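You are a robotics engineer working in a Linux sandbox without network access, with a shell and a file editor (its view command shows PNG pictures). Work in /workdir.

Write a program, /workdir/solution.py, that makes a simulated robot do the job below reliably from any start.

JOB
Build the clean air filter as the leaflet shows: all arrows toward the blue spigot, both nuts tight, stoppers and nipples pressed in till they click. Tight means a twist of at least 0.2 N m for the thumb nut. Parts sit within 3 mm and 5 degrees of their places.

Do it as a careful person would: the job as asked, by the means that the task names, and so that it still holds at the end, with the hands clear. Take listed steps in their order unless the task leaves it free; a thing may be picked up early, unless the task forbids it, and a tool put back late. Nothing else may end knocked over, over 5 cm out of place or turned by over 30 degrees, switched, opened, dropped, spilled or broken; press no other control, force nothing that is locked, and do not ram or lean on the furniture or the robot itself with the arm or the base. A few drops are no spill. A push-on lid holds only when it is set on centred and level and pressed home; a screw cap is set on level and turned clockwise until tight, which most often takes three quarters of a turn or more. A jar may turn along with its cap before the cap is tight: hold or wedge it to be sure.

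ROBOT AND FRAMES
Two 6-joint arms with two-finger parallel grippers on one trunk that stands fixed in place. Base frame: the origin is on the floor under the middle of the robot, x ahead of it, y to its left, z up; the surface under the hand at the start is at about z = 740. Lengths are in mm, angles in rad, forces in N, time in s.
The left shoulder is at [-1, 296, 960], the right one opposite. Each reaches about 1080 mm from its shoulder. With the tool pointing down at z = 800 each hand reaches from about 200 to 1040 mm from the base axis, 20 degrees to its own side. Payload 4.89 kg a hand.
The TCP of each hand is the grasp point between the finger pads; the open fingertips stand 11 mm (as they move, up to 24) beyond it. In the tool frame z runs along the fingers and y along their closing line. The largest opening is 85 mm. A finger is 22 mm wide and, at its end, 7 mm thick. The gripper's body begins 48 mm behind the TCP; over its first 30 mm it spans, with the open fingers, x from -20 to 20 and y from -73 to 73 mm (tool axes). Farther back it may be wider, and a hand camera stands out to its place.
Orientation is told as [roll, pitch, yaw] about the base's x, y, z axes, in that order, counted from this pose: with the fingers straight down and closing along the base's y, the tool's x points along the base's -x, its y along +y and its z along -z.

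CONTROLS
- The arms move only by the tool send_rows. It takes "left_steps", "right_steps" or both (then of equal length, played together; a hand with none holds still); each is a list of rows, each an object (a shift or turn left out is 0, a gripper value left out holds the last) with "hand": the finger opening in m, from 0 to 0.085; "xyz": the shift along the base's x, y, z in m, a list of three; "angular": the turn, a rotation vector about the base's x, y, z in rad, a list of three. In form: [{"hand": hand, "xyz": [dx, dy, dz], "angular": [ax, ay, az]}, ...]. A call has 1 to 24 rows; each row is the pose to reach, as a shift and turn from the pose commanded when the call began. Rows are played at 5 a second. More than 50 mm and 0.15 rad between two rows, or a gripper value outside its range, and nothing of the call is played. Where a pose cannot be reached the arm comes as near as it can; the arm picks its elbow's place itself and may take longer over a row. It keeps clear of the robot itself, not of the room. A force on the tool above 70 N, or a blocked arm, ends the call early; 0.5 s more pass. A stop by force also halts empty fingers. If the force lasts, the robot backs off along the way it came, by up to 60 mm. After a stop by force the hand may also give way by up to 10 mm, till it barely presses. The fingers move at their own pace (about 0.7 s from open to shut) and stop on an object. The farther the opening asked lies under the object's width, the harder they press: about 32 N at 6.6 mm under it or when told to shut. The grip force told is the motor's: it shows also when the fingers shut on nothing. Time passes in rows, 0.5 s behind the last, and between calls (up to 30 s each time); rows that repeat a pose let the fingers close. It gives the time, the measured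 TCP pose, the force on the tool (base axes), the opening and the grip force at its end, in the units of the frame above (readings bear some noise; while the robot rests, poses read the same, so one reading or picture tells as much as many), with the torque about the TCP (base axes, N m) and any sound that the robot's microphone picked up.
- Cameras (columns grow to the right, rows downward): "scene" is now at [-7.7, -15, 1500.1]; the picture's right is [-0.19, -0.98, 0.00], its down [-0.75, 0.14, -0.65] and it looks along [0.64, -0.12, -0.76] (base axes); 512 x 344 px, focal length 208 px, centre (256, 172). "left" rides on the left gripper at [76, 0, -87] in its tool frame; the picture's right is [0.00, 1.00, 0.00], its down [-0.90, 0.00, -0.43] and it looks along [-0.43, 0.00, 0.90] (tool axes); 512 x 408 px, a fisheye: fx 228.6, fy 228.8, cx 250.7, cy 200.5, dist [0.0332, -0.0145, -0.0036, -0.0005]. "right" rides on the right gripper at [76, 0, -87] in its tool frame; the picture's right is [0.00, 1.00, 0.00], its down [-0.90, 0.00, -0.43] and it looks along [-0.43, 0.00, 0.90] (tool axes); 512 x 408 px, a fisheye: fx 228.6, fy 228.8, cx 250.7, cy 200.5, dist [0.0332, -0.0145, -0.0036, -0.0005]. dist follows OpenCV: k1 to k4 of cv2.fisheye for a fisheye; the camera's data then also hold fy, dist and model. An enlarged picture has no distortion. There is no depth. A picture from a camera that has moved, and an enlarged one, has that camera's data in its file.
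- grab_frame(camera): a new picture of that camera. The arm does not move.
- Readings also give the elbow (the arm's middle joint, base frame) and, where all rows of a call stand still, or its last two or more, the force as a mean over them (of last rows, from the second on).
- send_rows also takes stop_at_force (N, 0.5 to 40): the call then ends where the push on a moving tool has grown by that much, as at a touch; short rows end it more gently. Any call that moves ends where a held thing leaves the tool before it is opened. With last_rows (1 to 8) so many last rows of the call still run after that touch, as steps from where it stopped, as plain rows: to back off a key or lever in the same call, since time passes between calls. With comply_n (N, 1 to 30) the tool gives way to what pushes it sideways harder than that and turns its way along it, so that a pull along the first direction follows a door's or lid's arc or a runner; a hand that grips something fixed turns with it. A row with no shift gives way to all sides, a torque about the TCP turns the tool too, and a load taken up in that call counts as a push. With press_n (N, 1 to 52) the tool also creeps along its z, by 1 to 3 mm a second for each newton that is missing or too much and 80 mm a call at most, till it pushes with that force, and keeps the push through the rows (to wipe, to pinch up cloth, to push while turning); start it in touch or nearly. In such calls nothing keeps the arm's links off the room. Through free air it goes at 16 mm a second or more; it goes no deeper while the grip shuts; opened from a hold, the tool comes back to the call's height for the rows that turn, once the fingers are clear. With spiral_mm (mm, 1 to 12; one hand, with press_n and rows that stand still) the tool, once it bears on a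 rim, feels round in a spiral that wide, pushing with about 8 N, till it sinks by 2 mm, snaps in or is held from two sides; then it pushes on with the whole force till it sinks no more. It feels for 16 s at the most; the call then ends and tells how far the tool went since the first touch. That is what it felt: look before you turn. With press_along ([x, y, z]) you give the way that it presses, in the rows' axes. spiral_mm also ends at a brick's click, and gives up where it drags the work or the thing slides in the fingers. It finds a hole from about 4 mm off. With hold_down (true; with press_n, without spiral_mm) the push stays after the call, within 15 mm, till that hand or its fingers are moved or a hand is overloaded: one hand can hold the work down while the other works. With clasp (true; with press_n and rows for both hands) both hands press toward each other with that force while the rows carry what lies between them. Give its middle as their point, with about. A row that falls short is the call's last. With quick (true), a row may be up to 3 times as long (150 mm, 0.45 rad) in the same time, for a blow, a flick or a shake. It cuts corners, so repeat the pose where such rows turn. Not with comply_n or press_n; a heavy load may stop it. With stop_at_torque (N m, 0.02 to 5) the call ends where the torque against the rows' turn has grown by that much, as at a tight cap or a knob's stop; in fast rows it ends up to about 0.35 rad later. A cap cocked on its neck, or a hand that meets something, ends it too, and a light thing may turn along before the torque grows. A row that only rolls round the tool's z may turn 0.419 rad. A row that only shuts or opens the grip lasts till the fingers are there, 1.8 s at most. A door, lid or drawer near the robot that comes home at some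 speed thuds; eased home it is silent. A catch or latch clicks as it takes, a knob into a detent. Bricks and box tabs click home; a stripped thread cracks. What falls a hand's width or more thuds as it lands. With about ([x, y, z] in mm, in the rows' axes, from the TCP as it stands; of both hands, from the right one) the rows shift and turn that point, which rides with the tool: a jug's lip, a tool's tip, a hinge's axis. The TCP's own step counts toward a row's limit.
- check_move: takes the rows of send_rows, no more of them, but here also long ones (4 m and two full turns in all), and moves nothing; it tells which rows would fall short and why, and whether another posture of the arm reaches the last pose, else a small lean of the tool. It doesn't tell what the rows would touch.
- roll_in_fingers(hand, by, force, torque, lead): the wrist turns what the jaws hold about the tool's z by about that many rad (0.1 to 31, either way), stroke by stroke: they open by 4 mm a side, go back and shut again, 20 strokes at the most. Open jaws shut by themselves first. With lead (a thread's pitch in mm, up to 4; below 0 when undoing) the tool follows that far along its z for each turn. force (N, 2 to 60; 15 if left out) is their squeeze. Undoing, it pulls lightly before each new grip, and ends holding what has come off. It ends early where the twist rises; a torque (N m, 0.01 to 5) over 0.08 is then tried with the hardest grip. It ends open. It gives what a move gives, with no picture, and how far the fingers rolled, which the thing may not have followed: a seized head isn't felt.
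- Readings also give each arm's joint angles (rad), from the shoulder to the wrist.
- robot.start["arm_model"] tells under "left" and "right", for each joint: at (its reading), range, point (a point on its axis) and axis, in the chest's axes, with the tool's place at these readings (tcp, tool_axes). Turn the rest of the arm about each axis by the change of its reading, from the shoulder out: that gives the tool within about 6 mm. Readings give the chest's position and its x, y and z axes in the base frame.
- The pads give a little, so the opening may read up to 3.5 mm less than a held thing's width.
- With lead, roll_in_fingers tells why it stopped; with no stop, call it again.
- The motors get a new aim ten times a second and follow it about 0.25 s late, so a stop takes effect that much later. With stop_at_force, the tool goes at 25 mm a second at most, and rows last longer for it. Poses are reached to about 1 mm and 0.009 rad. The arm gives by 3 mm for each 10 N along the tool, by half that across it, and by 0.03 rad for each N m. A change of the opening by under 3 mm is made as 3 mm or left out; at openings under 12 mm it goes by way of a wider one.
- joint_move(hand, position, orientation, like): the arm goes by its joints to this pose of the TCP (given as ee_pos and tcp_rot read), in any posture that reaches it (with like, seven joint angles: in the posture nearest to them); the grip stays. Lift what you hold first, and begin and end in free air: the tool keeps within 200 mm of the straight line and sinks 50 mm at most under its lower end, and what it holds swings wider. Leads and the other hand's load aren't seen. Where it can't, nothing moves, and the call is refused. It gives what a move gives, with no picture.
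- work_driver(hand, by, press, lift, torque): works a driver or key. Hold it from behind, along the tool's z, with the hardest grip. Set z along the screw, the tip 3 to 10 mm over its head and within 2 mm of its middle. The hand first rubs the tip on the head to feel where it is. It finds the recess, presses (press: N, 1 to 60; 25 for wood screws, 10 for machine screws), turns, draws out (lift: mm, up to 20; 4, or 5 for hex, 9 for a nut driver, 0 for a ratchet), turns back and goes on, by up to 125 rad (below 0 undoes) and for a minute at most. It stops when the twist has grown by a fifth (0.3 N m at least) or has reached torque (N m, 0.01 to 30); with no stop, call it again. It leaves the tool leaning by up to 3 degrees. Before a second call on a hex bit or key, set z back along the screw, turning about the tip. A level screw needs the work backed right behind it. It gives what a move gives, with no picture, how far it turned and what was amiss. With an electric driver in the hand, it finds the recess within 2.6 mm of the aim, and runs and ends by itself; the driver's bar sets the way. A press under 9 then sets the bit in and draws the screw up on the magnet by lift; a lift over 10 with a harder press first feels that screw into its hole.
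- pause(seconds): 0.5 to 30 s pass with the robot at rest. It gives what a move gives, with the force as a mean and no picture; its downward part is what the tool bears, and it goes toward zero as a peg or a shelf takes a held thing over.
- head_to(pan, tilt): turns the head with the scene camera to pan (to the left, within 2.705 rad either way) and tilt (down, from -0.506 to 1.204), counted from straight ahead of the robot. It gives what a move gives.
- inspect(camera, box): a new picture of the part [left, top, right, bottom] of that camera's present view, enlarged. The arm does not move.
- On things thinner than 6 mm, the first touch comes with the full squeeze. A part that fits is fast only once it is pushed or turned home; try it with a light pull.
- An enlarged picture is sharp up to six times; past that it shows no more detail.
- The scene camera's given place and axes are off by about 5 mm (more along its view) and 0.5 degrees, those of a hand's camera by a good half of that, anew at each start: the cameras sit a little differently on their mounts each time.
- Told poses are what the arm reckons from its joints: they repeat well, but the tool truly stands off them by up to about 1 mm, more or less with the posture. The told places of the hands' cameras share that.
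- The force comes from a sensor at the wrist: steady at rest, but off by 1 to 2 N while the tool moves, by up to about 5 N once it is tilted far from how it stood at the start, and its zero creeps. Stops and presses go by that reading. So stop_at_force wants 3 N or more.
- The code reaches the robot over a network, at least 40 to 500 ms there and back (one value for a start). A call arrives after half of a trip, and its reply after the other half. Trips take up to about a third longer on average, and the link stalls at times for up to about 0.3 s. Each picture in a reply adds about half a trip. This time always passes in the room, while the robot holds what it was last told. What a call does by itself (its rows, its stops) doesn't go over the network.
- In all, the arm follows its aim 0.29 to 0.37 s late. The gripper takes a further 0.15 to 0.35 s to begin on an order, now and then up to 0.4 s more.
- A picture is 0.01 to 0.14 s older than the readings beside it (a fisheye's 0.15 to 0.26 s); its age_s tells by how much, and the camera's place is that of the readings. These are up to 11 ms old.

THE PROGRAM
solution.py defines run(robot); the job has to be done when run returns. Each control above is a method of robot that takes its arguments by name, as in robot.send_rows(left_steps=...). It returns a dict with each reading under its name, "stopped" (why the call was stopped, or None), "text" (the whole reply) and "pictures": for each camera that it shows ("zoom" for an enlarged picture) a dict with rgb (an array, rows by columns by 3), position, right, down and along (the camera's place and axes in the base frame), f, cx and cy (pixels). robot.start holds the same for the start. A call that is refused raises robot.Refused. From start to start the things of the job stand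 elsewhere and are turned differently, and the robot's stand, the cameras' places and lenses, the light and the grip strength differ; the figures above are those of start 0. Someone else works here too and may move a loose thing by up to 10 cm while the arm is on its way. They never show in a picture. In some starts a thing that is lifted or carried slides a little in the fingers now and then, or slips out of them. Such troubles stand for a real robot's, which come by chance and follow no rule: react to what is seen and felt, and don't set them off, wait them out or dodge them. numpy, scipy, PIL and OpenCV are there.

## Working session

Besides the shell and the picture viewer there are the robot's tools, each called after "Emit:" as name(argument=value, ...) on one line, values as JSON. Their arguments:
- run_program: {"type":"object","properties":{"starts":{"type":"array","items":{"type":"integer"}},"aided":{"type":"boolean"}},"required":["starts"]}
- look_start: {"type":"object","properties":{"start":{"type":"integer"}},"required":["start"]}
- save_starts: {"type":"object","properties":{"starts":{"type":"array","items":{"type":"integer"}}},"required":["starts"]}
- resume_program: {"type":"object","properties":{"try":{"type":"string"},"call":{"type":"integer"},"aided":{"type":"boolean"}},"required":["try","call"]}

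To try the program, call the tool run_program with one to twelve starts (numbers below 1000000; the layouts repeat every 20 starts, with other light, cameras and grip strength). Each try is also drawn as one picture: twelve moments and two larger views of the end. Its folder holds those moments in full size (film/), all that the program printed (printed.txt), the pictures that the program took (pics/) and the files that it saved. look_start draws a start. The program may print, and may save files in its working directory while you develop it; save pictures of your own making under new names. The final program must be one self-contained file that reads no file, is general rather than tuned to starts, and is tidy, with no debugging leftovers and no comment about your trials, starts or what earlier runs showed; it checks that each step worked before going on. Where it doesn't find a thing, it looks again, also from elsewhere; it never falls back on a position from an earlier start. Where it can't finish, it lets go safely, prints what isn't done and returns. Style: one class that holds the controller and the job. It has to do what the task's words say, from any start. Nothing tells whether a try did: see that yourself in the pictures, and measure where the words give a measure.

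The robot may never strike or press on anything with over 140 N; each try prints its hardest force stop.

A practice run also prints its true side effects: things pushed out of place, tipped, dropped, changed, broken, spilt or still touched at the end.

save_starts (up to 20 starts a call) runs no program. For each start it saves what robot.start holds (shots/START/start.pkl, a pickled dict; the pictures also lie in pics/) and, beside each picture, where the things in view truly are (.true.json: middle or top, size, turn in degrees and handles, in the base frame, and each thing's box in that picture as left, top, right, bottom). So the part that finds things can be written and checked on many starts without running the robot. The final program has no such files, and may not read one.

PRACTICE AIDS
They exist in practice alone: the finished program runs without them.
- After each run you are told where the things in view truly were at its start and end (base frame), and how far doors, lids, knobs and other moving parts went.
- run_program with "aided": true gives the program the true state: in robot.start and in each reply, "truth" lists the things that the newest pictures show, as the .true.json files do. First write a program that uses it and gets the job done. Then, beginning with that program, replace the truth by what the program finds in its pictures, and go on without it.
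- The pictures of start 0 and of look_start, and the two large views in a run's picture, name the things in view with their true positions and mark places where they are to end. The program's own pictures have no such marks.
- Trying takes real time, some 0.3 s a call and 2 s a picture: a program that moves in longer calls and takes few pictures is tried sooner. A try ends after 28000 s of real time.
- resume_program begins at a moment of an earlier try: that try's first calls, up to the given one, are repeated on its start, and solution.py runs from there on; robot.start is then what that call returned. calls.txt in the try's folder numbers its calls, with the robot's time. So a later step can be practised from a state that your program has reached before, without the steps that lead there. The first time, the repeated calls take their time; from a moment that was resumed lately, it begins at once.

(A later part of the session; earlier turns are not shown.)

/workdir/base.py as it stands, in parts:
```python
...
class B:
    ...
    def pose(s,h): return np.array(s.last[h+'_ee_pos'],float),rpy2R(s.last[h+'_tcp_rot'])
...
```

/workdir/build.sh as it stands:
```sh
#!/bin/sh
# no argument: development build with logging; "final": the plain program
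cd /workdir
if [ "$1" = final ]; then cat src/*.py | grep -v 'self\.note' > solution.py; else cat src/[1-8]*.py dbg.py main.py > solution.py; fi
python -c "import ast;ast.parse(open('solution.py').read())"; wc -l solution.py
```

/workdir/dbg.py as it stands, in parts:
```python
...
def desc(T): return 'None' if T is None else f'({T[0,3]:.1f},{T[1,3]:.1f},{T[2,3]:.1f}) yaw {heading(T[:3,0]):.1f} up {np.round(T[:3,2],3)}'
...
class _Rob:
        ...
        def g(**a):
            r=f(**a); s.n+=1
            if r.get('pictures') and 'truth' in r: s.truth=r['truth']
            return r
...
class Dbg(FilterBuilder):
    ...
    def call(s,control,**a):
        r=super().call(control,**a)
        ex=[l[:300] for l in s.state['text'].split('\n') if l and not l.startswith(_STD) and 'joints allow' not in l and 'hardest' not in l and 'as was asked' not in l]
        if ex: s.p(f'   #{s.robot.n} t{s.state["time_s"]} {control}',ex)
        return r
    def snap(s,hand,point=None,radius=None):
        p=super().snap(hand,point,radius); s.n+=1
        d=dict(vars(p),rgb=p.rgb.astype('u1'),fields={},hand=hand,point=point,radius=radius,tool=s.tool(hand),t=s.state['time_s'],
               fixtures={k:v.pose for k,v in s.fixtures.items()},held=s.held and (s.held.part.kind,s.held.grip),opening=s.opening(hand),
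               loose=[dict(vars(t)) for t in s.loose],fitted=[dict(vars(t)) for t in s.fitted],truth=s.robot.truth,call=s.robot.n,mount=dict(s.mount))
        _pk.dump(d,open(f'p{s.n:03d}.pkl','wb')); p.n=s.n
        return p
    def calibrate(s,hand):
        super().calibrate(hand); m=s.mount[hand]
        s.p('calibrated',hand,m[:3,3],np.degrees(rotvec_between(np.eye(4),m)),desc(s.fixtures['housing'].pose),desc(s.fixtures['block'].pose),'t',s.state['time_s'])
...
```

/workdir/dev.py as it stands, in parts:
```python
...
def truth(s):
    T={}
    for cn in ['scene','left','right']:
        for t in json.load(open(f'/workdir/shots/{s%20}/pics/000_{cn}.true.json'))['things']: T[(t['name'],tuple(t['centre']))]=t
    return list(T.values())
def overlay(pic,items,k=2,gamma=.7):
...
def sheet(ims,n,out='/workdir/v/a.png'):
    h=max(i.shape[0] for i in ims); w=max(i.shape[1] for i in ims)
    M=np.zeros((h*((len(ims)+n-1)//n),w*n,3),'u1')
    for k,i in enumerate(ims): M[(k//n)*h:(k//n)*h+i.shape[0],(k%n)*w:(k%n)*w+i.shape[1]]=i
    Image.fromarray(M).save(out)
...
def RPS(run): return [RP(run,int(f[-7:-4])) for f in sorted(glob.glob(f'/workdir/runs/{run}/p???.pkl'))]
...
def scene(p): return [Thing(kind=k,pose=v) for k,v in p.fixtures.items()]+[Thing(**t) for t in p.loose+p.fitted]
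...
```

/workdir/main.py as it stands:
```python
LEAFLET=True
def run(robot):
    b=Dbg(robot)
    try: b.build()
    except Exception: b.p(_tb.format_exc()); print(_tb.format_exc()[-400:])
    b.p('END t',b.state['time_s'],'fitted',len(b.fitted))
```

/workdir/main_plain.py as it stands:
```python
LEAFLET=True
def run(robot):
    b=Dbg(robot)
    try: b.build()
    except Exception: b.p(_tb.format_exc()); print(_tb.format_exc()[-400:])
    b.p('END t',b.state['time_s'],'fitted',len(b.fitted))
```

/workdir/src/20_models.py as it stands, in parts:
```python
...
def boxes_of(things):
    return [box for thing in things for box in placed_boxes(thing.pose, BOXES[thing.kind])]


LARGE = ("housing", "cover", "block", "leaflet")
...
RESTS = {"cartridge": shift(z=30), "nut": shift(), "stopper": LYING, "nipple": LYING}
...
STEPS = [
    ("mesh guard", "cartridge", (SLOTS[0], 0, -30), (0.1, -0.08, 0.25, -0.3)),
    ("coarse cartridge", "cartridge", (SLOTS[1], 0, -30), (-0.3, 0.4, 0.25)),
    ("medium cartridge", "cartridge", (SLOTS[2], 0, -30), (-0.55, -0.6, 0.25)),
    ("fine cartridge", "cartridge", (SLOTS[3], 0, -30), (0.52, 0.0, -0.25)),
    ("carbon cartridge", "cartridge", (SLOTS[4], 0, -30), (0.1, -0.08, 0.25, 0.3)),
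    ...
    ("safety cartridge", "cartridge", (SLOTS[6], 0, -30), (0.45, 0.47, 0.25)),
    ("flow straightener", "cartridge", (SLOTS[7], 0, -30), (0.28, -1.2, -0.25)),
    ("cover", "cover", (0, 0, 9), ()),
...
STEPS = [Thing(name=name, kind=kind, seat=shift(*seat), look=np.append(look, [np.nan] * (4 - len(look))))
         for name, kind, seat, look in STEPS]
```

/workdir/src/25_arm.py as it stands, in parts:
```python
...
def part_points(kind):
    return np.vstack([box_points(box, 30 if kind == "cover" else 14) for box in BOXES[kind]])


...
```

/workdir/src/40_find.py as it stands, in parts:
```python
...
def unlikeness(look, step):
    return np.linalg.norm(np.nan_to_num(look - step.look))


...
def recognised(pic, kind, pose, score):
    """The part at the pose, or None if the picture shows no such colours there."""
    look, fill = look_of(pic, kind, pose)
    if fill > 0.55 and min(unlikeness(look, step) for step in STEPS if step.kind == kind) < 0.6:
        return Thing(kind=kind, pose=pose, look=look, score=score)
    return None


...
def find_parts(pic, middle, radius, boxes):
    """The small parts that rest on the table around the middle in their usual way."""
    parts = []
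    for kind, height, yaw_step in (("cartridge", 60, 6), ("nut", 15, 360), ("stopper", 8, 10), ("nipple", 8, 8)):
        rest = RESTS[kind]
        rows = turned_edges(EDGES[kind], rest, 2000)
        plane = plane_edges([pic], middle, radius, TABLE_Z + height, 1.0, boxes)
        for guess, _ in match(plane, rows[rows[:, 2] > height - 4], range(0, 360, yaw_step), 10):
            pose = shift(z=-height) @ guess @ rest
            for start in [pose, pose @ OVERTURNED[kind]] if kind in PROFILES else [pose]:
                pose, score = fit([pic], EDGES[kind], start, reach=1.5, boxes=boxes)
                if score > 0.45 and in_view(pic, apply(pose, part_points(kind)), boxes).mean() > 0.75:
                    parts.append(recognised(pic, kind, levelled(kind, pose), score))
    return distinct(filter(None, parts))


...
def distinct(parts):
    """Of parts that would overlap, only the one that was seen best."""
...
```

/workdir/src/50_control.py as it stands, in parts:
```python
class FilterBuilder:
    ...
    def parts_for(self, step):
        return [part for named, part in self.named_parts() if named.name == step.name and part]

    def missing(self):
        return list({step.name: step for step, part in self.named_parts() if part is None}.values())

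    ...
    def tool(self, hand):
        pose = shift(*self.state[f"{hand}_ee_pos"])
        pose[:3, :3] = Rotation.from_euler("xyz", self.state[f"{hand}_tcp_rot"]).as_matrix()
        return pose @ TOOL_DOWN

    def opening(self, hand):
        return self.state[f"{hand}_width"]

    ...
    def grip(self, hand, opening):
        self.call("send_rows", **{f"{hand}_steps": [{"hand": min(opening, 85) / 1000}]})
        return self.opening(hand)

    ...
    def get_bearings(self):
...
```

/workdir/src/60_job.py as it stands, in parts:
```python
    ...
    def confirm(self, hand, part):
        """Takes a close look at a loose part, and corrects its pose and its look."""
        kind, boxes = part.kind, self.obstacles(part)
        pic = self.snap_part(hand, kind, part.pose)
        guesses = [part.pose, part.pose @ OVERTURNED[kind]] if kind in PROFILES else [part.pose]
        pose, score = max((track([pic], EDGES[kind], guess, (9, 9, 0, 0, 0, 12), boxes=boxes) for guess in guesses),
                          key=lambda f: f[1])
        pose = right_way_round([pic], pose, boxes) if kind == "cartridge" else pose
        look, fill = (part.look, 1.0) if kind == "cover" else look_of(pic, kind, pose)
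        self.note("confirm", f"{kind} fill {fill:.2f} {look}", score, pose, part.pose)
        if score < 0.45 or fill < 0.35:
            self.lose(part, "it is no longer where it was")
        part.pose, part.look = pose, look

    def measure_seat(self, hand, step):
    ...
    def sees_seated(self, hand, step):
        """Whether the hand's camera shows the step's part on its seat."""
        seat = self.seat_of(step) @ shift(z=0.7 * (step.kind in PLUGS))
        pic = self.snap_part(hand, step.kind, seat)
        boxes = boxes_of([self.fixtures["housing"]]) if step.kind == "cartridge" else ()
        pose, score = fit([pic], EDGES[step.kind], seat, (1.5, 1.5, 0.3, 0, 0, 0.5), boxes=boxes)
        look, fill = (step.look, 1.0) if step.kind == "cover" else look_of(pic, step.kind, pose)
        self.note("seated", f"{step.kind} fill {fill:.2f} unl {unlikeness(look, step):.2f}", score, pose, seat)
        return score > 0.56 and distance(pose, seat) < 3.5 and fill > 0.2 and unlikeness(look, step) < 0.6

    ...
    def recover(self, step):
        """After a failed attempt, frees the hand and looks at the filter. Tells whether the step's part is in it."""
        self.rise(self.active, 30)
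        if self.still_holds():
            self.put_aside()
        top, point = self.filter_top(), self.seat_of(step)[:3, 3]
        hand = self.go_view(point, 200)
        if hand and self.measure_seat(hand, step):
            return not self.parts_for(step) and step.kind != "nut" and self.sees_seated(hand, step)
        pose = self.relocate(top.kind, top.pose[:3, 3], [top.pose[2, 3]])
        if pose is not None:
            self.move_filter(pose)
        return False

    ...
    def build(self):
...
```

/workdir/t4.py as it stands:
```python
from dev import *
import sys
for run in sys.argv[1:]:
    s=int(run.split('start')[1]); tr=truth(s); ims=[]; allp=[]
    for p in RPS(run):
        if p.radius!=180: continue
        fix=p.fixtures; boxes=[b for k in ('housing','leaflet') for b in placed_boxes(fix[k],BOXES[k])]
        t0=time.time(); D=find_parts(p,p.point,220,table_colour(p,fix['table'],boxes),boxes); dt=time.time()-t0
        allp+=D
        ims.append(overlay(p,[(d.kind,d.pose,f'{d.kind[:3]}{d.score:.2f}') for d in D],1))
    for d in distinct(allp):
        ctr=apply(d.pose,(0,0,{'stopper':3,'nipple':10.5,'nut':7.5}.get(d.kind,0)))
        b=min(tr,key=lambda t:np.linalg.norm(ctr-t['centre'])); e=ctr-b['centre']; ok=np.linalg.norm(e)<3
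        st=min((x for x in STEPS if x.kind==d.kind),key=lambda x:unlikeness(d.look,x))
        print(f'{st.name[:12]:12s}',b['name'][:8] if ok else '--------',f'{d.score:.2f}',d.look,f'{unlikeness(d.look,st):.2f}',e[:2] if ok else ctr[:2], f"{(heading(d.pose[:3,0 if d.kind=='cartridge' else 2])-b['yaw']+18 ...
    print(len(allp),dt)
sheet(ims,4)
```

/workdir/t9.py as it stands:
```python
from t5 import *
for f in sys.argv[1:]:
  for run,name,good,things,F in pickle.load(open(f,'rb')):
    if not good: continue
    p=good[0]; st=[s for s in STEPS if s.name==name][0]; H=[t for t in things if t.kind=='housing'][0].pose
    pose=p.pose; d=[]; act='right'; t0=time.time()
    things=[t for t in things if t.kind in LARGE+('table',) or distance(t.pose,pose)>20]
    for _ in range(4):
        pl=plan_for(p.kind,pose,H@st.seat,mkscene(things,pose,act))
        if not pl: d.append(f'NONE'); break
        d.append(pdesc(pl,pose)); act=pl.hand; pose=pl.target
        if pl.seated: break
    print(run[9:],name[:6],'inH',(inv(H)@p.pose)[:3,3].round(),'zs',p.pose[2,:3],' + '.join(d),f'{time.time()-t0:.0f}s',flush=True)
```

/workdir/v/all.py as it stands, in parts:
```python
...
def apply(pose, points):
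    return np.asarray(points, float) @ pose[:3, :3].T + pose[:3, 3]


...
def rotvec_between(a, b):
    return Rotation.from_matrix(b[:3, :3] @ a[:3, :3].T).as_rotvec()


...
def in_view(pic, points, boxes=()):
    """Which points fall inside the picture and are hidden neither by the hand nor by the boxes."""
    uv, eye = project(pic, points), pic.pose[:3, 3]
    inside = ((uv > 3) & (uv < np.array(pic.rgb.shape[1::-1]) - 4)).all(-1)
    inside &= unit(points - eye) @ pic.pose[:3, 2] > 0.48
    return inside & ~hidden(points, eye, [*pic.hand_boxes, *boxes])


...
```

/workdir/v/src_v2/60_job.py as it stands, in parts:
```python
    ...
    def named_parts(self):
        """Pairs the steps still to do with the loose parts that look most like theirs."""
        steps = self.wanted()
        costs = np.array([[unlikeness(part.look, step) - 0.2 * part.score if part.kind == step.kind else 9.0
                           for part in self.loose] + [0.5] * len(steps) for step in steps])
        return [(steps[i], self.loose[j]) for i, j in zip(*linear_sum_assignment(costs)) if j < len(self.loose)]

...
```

```bash
cd /workdir && python - <<'EOF'
s=open('src/60_job.py').read()
s=s.replace('''            return not self.parts_for(step) and step.kind != "nut" and self.sees_seated(hand, step)''','''            unseen = any(missed.name == step.name for missed in self.missing())
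            return unseen and step.kind != "nut" and self.sees_seated(hand, step)''')
s=s.replace("        part.pose, part.look = pose, look\n","        part.pose, part.look, part.score = pose, look, max(part.score, score)\n")
open('src/60_job.py','w').write(s)
s=open('dbg.py').read()
a=s.index('    def calibrate(s,hand)')
s=s[:a]+'''    def get_bearings(s):
        super().get_bearings()
        for k,v in s.fixtures.items(): s.p(k,desc(v.pose))
    def note(s,what,kind,val,T,T0):
        if T is None: T=T0=np.eye(4)
        d=(T-T0)[:3,3]; r=np.degrees(rotvec_between(T0,T))
        s.p(f'  [{s.n}] #{s.robot.n} t{s.state["time_s"]:.0f} {what} {kind} {val:.2f} d {d} r {r}', f"F {s.state[s.active+'_wrist_force']} z {T[2,3]:.1f}" if what in('insert','press','roll') else desc(T) if what in('examine','fallen','relocate') else '')
    def plan(s,part,step):
        t=_time.process_time(); p=super().plan(part,step); g=part.pose@p.grasp.pose; h=p.target@p.grasp.pose
        s.p(f'PLAN {step.name} at {part.pose[:3,3]} up {part.pose[:3,2]} {p.hand} w{p.grasp.width} o{p.grasp.opening} tilt {np.degrees(np.arccos(min(1,-g[2,2]))):.0f}>{np.degrees(np.arccos(min(1,-h[2,2]))):.0f} cam {"high" if h[2,0]>0.01 else "low"} cost {p.cost:.1f}', 'direct' if p.seated else f'relay {p.target[:3,3]}', f'{_time.process_time()-t:.1f}s #{s.robot.n}')
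        return p
    def survey(s,step):
        s.p(f'SURVEY BEGIN [{s.n}] lost_at',s.lost_at,[m.name for m in s.missing()])
        super().survey(step); nm={id(p):st.name for st,p in s.named_parts()}
        s.p('SURVEY t',s.state['time_s'],f'[{s.n}]','; '.join(f"{nm.get(id(p),'?'+p.kind)[:7]} {p.pose[0,3]:.0f},{p.pose[1,3]:.0f} {p.score:.2f}" for p in s.loose),'MISSING',[m.name for m in s.missing()])
    def look_for_fallen(s,point):
        s.p(f'LOOKFALLEN [{s.n+1}] {point}',[m.name for m in s.missing()]); super().look_for_fallen(point)
    def note_trouble(s,step,trouble):
        s.snap(s.active)
        s.p(f'TROUBLE [{s.n}] #{s.robot.n} t{s.state["time_s"]} {step.name}: {trouble}; tool {desc(s.tool(s.active))} w {s.opening(s.active)}')
    drop={}
    def play(s,hand,poses,opening=None,**o):
        k=s.held and s.held.hand==hand and s.held.part.kind
        if k and not o and len(poses)>8 and not getattr(s.held,'rolled',0):
            s.held.rolled=1; p,n=s.drop.get(k,(0,0))
            if n and s.rng.random()<p:
                s.drop[k]=(p,n-1); i=int(s.rng.integers(0,min(len(poses)-5,19))); base=s.tool(hand); w=s.opening(hand)
                rows=[{"xyz":((q-base)[:3,3]/1000).tolist(),"angular":rotvec_between(base,q).tolist(),"hand":0 if j<i else min(w+14,85)/1000} for j,q in enumerate(poses[:i+4])]
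                s.call('send_rows',**{hand+'_steps':rows}); s.grip(hand,0); s.p(f'INJECT {k} row {i}/{len(poses)} tool {desc(s.tool(hand))}')
                return 'the held thing left the tool (injected)'
        return super().play(hand,poses,opening,**o)
'''
s=s.replace("mount=dict(s.mount))","mount=dict(s.mount))")
open('dbg.py','w').write(s)
open('main_plain.py','w').write('''DROP={}
def run(robot):
    b=Dbg(robot); b.drop=dict(DROP); b.rng=np.random.default_rng(int(robot.start['pictures']['left']['rgb'][200:210,250].sum()))
    try: b.build()
    except Exception: b.p(_tb.format_exc()); print(_tb.format_exc()[-400:])
    b.p('END t',b.state['time_s'],'fitted',len(b.fitted),'cpu',_time.process_time())
''')
open('t4.py','w').write('''from dev import *
import sys
for run in sys.argv[1:]:
    s=int(run.split('start')[1]); tr=truth(s); allp=[]
    for p in RPS(run)[:24]:
        if p.radius!=180: continue
        boxes=boxes_of(t for t in scene(p) if t.kind in LARGE)
        t0=time.time(); allp+=find_parts(p,p.point,220,boxes); dt=time.time()-t0
    out=[]
    for d in distinct(allp):
        ctr=apply(d.pose,(0,0,{'stopper':3,'nipple':10.5,'nut':7.5}.get(d.kind,0)))
        b=min(tr,key=lambda t:np.linalg.norm(ctr-t['centre'])); e=ctr-b['centre']; ok=np.linalg.norm(e)<3
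        st=min((x for x in STEPS if x.kind==d.kind),key=lambda x:unlikeness(d.look,x))
        ok=ok and (st.name.split()[-1]==b['name'].split()[-1] if d.kind!='cartridge' else st.name==b['name'])
        up='' if abs(d.pose[2,2]-RESTS[d.kind][2,2])<.1 else '!UP'
        out.append(f'{st.name[:3]}{up} {d.score:.2f}/{unlikeness(d.look,st):.2f}'+('' if ok else f' ??{ctr[:2].round()}'))
    print(run[4:],len(out),' '.join(out),f'{dt:.1f}s',flush=True)
''')
EOF
cp main_plain.py main.py; ./build.sh; export OMP_NUM_THREADS=1 OPENBLAS_NUM_THREADS=1; cd runs; A=$(ls -d 011_*); B=$(ls -d 012_*); cd ..; (timeout 570 python t4.py $A > v/o1.txt 2>&1 & sleep 2; timeout 570 python t4.py $B > v/o2.txt 2>&1; wait); cat v/o1.txt v/o2.txt
```

```text
1742 solution.py
start0 15 saf 0.93/0.03 car 0.91/0.03 flo 0.89/0.02 coa 0.88/0.15 mes 0.85/0.04 med 0.84/0.04 fin 0.80/0.05 abs 0.78/0.03 sto 0.93/0.06 thu 0.87/0.01 ??[ 606. -340.] sto 0.84/0.03 sto 0.83/0.03 red 0.82/0.16 thu 0.79/0.03 blu 0.70/0.04 1.5s
start1 17 mes 0.90/0.03 saf 0.89/0.12 flo 0.85/0.31 med 0.85/0.15 car 0.83/0.07 coa 0.81/0.12 abs 0.79/0.03 fin 0.71/0.03 sto 0.87/0.06 sto 0.84/0.04 thu 0.84/0.06 sto 0.84/0.07 thu 0.83/0.16 ??[ 798. -254.] blu 0.79/0.03 red 0.79/0.09 sto 0.51/0.11 ??[335. 245.] sto 0.45/0.14 ??[ 390. -427.] 2.0s
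start10 15 med 0.87/0.03 coa 0.86/0.25 saf 0.85/0.11 flo 0.84/0.21 car 0.83/0.11 fin 0.80/0.01 abs 0.79/0.04 mes 0.71/0.01 sto 0.89/0.06 thu 0.84/0.03 sto 0.82/0.04 thu 0.80/0.29 ??[ 550. -422.] red 0.76/0.03 blu 0.71/0.06 sto 0.49/0.07 ??[ 341. -321.] 1.4s
start118 15 coa 0.93/0.20 med 0.89/0.08 fin 0.87/0.02 flo 0.85/0.19 abs 0.84/0.02 mes 0.84/0.02 saf 0.84/0.12 car 0.78/0.04 thu 0.92/0.22 ??[837.  33.] sto 0.85/0.05 sto 0.83/0.08 red 0.82/0.10 thu 0.79/0.11 blu 0.79/0.06 sto 0.74/0.02 2.0s
start25 15 car 0.91/0.05 mes 0.91/0.03 coa 0.90/0.05 ??[612. 235.] fin 0.90/0.04 flo 0.87/0.25 saf 0.87/0.06 abs 0.86/0.03 med 0.85/0.04 red 0.87/0.15 sto 0.85/0.04 sto 0.84/0.08 thu 0.84/0.07 ??[428. -69.] thu 0.83/0.08 sto 0.80/0.05 blu 0.74/0.02 1.5s
start48 17 car 0.92/0.03 mes 0.88/0.02 saf 0.84/0.10 coa 0.83/0.15 med 0.81/0.20 flo 0.81/0.23 fin 0.78/0.01 abs 0.76/0.03 sto 0.89/0.03 sto 0.83/0.03 thu 0.82/0.05 ??[824. -98.] sto 0.81/0.06 thu 0.79/0.03 red 0.78/0.09 blu 0.69/0.02 sto 0.52/0.25 ??[ 614. -183.] sto 0.50/0.46 ??[817.  73.] 1.9s
start72 15 flo 0.92/0.17 car 0.92/0.05 fin 0.90/0.04 med 0.84/0.33 saf 0.75/0.14 coa 0.75/0.17 abs 0.75/0.03 mes 0.69/0.04 sto 0.87/0.09 thu 0.86/0.05 sto 0.82/0.05 red 0.81/0.13 sto 0.81/0.07 ??[ 532. -362.] thu 0.78/0.06 ??[ 481. -337.] blu 0.76/0.07 1.5s
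start96 18 flo 0.93/0.37 coa 0.92/0.08 saf 0.90/0.13 car 0.85/0.09 fin 0.84/0.04 mes 0.77/0.05 med 0.76/0.30 abs 0.70/0.02 sto 0.89/0.06 thu 0.86/0.03 ??[ 717. -378.] sto 0.84/0.02 sto 0.83/0.06 red 0.82/0.12 thu 0.81/0.18 blu 0.72/0.10 sto 0.49/0.11 ??[ 383. -143.] sto 0.46/0.09 ??[ 391. -312.] sto 0.46/0.11 ??[ 392. -417.] 1.7s
start11 17 saf 0.90/0.06 mes 0.85/0.05 fin 0.83/0.03 flo 0.82/0.19 car 0.82/0.12 abs 0.80/0.04 coa 0.79/0.10 med 0.74/0.41 red 0.85/0.05 sto 0.84/0.06 sto 0.82/0.04 thu 0.82/0.28 ??[511. -19.] thu 0.80/0.09 blu 0.74/0.04 sto 0.62/0.03 sto 0.52/0.11 ??[ 290. -261.] sto 0.52/0.15 ??[ 597. -691.] 1.8s
start16 16 coa 0.91/0.25 flo 0.89/0.53 saf 0.87/0.07 car 0.82/0.15 med 0.81/0.13 mes 0.74/0.02 abs 0.69/0.02 fin 0.68/0.06 thu 0.85/0.06 ??[ 718. -377.] sto 0.84/0.03 sto 0.83/0.05 red 0.82/0.02 sto 0.80/0.05 thu 0.80/0.31 blu 0.75/0.04 sto 0.49/0.11 ??[340. 241.] 1.7s
start19 17 coa 0.87/0.08 med 0.84/0.05 saf 0.81/0.15 car 0.81/0.05 flo 0.80/0.48 fin 0.79/0.04 mes 0.74/0.02 abs 0.72/0.01 thu 0.87/0.07 ??[ 652. -463.] sto 0.86/0.02 sto 0.84/0.03 thu 0.83/0.32 blu 0.80/0.02 sto 0.71/0.04 red 0.69/0.12 sto 0.57/0.41 ??[ 404. -133.] sto 0.51/0.13 ??[339. 245.] 1.6s
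start2 15 car 0.92/0.06 med 0.90/0.07 flo 0.89/0.17 coa 0.82/0.25 abs 0.81/0.02 saf 0.80/0.07 mes 0.79/0.04 fin 0.75/0.02 thu 0.86/0.05 ??[ 764. -468.] sto 0.85/0.08 sto 0.82/0.04 sto 0.80/0.02 thu 0.77/0.15 red 0.72/0.08 blu 0.71/0.03 1.5s
start4 17 saf 0.90/0.21 med 0.89/0.27 car 0.88/0.02 abs 0.88/0.54 ??[ 839. -178.] mes 0.86/0.02 coa 0.84/0.08 fin 0.77/0.03 abs 0.76/0.00 sto 0.87/0.07 sto 0.85/0.07 thu 0.85/0.18 sto 0.80/0.02 thu 0.78/0.59 ??[665.  96.] red 0.76/0.09 blu 0.70/0.01 sto 0.52/0.07 ??[ 440. -324.] sto 0.45/0.12 ??[ 433. -102.] 1.5s
start5 17 car 0.92/0.06 coa 0.89/0.03 saf 0.89/0.12 flo 0.85/0.19 fin 0.83/0.02 med 0.80/0.01 mes 0.77/0.02 abs 0.69/0.03 sto 0.91/0.09 sto 0.88/0.07 red 0.86/0.08 sto 0.85/0.07 thu 0.81/0.06 ??[428. -68.] thu 0.80/0.08 blu 0.75/0.03 sto 0.51/0.08 ??[ 380. -185.] sto 0.45/0.14 ??[ 704. -640.] 1.9s
start7 16 coa 0.93/0.11 flo 0.90/0.32 med 0.88/0.03 mes 0.85/0.22 saf 0.85/0.01 fin 0.84/0.02 car 0.78/0.03 abs 0.74/0.03 sto 0.90/0.04 thu 0.85/0.04 ??[ 607. -277.] sto 0.84/0.07 sto 0.83/0.03 thu 0.81/0.11 blu 0.78/0.01 red 0.72/0.12 sto 0.51/0.11 ??[338. 249.] 2.0s
start9 16 car 0.90/0.04 flo 0.89/0.07 fin 0.87/0.02 coa 0.87/0.12 mes 0.86/0.02 saf 0.85/0.23 med 0.75/0.05 abs 0.74/0.03 abs 0.49/0.14 ??[ 498. -152.] thu 0.90/0.06 sto 0.87/0.04 thu 0.87/0.26 ??[ 731. -517.] blu 0.82/0.02 sto 0.81/0.03 red 0.76/0.10 ??[ 591. -421.] sto 0.76/0.06 1.8s
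```

```bash
cd /workdir && python - <<'EOF'
s=open('src/40_find.py').read()
s=s.replace('''    return np.linalg.norm(np.nan_to_num(look - step.look))''','''    """How far a look is from a step's. Glare pales strong colours, so their strength counts less than their hue."""
    seen, meant = (np.r_[tint[:2] / np.hypot(1, np.linalg.norm(tint[:2]) / 1.2), tint[2:]] for tint in (look, step.look))
    return np.linalg.norm(np.nan_to_num(seen - meant))''')
s=s.replace("if step.kind == kind) < 0.6:","if step.kind == kind) < 0.4:")
s=s.replace("if score > 0.45 and in_view(pic, apply(pose, part_points(kind)), boxes)","if score > 0.54 and in_view(pic, apply(pose, part_points(kind)), boxes)")
open('src/40_find.py','w').write(s)
s=open('src/60_job.py').read()
s=s.replace("fill > 0.2 and unlikeness(look, step) < 0.6","fill > 0.2 and unlikeness(look, step) < 0.5")
open('src/60_job.py','w').write(s)
EOF
cat > t18.py <<'EOF'
from dev import *
ims=[]
for p in RPS('012_start4')[:24]:
    if p.radius!=180: continue
    D=find_parts(p,p.point,220,boxes_of(t for t in scene(p) if t.kind in LARGE))
    for d in D:
        if np.linalg.norm(d.pose[:2,3]-(839,-178))<10 or np.linalg.norm(d.pose[:2,3]-(665,96))<10: ims.append(overlay(p,[(d.kind,d.pose,d.kind)],1)); print(d)
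sheet(ims,3)
EOF
python t18.py;  export OMP_NUM_THREADS=1 OPENBLAS_NUM_THREADS=1; python t4.py 012_start4 012_start16 012_start19 012_start11 011_start96
```

```text
namespace(kind='cartridge', pose=array([[   0.91,   -0.41,    0.  ,  838.76],
       [   0.41,    0.91,    0.  , -177.83],
       [   0.  ,    0.  ,    1.  ,  770.  ],
       [   0.  ,    0.  ,    0.  ,    1.  ]]), look=array([ 0.2 , -0.65, -0.25, -0.05], dtype=float32), score=0.8812806590667802)
namespace(kind='nut', pose=array([[ -1.  ,   0.04,   0.  , 665.73],
       [ -0.04,  -1.  ,   0.  ,  96.7 ],
       [  0.  ,   0.  ,   1.  , 740.  ],
       [  0.  ,   0.  ,   0.  ,   1.  ]]), look=array([ 0.29, -0.76,  0.08,   nan]), score=0.769552142507951)
start4 15 saf 0.90/0.16 med 0.89/0.18 car 0.88/0.02 flo 0.88/0.27 mes 0.86/0.02 coa 0.84/0.06 fin 0.77/0.03 abs 0.76/0.00 sto 0.87/0.07 sto 0.85/0.07 thu 0.85/0.13 sto 0.80/0.02 thu 0.77/0.05 ??[666.  97.] red 0.76/0.05 blu 0.70/0.00 1.3s
start16 15 coa 0.91/0.22 flo 0.89/0.26 saf 0.87/0.05 car 0.82/0.15 med 0.81/0.09 mes 0.74/0.02 abs 0.69/0.02 fin 0.68/0.05 thu 0.85/0.04 ??[ 718. -377.] sto 0.84/0.03 sto 0.83/0.05 red 0.82/0.01 sto 0.80/0.05 thu 0.80/0.24 blu 0.75/0.04 2.0s
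start19 15 coa 0.87/0.07 med 0.84/0.03 saf 0.81/0.10 car 0.81/0.05 flo 0.80/0.23 fin 0.79/0.03 mes 0.74/0.02 abs 0.72/0.01 thu 0.87/0.06 ??[ 652. -463.] sto 0.86/0.02 sto 0.84/0.03 thu 0.83/0.21 blu 0.80/0.02 sto 0.71/0.04 red 0.69/0.06 1.5s
start11 15 saf 0.90/0.05 mes 0.85/0.05 fin 0.83/0.02 flo 0.82/0.08 car 0.82/0.12 abs 0.80/0.03 coa 0.79/0.08 med 0.74/0.30 red 0.85/0.02 sto 0.84/0.06 sto 0.82/0.04 thu 0.82/0.18 ??[511. -19.] thu 0.80/0.07 blu 0.74/0.04 sto 0.62/0.03 1.4s
start96 15 flo 0.93/0.17 coa 0.92/0.06 saf 0.90/0.08 car 0.85/0.09 fin 0.84/0.03 mes 0.77/0.05 med 0.76/0.21 abs 0.70/0.02 sto 0.89/0.06 thu 0.86/0.03 ??[ 717. -378.] sto 0.84/0.02 sto 0.83/0.06 red 0.82/0.05 thu 0.81/0.18 blu 0.72/0.08 1.5s
```

View /workdir/v/a.png

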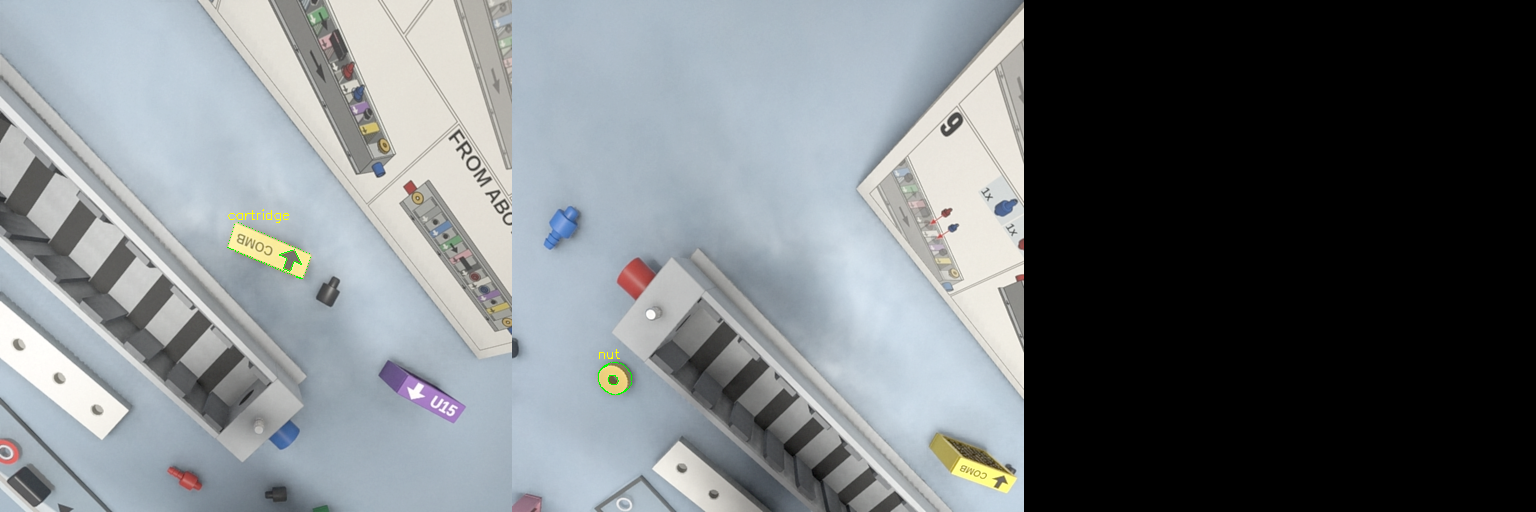

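```bash
cd /workdir && sed -i 's/(0.28, -1.2, -0.25)/(0.26, -1.05, -0.25)/' src/20_models.py && sed -i 's/if step.kind == kind) < 0.4:/if step.kind == kind) < 0.45:/' src/40_find.py && ./build.sh
```

```text
1744 solution.py
```

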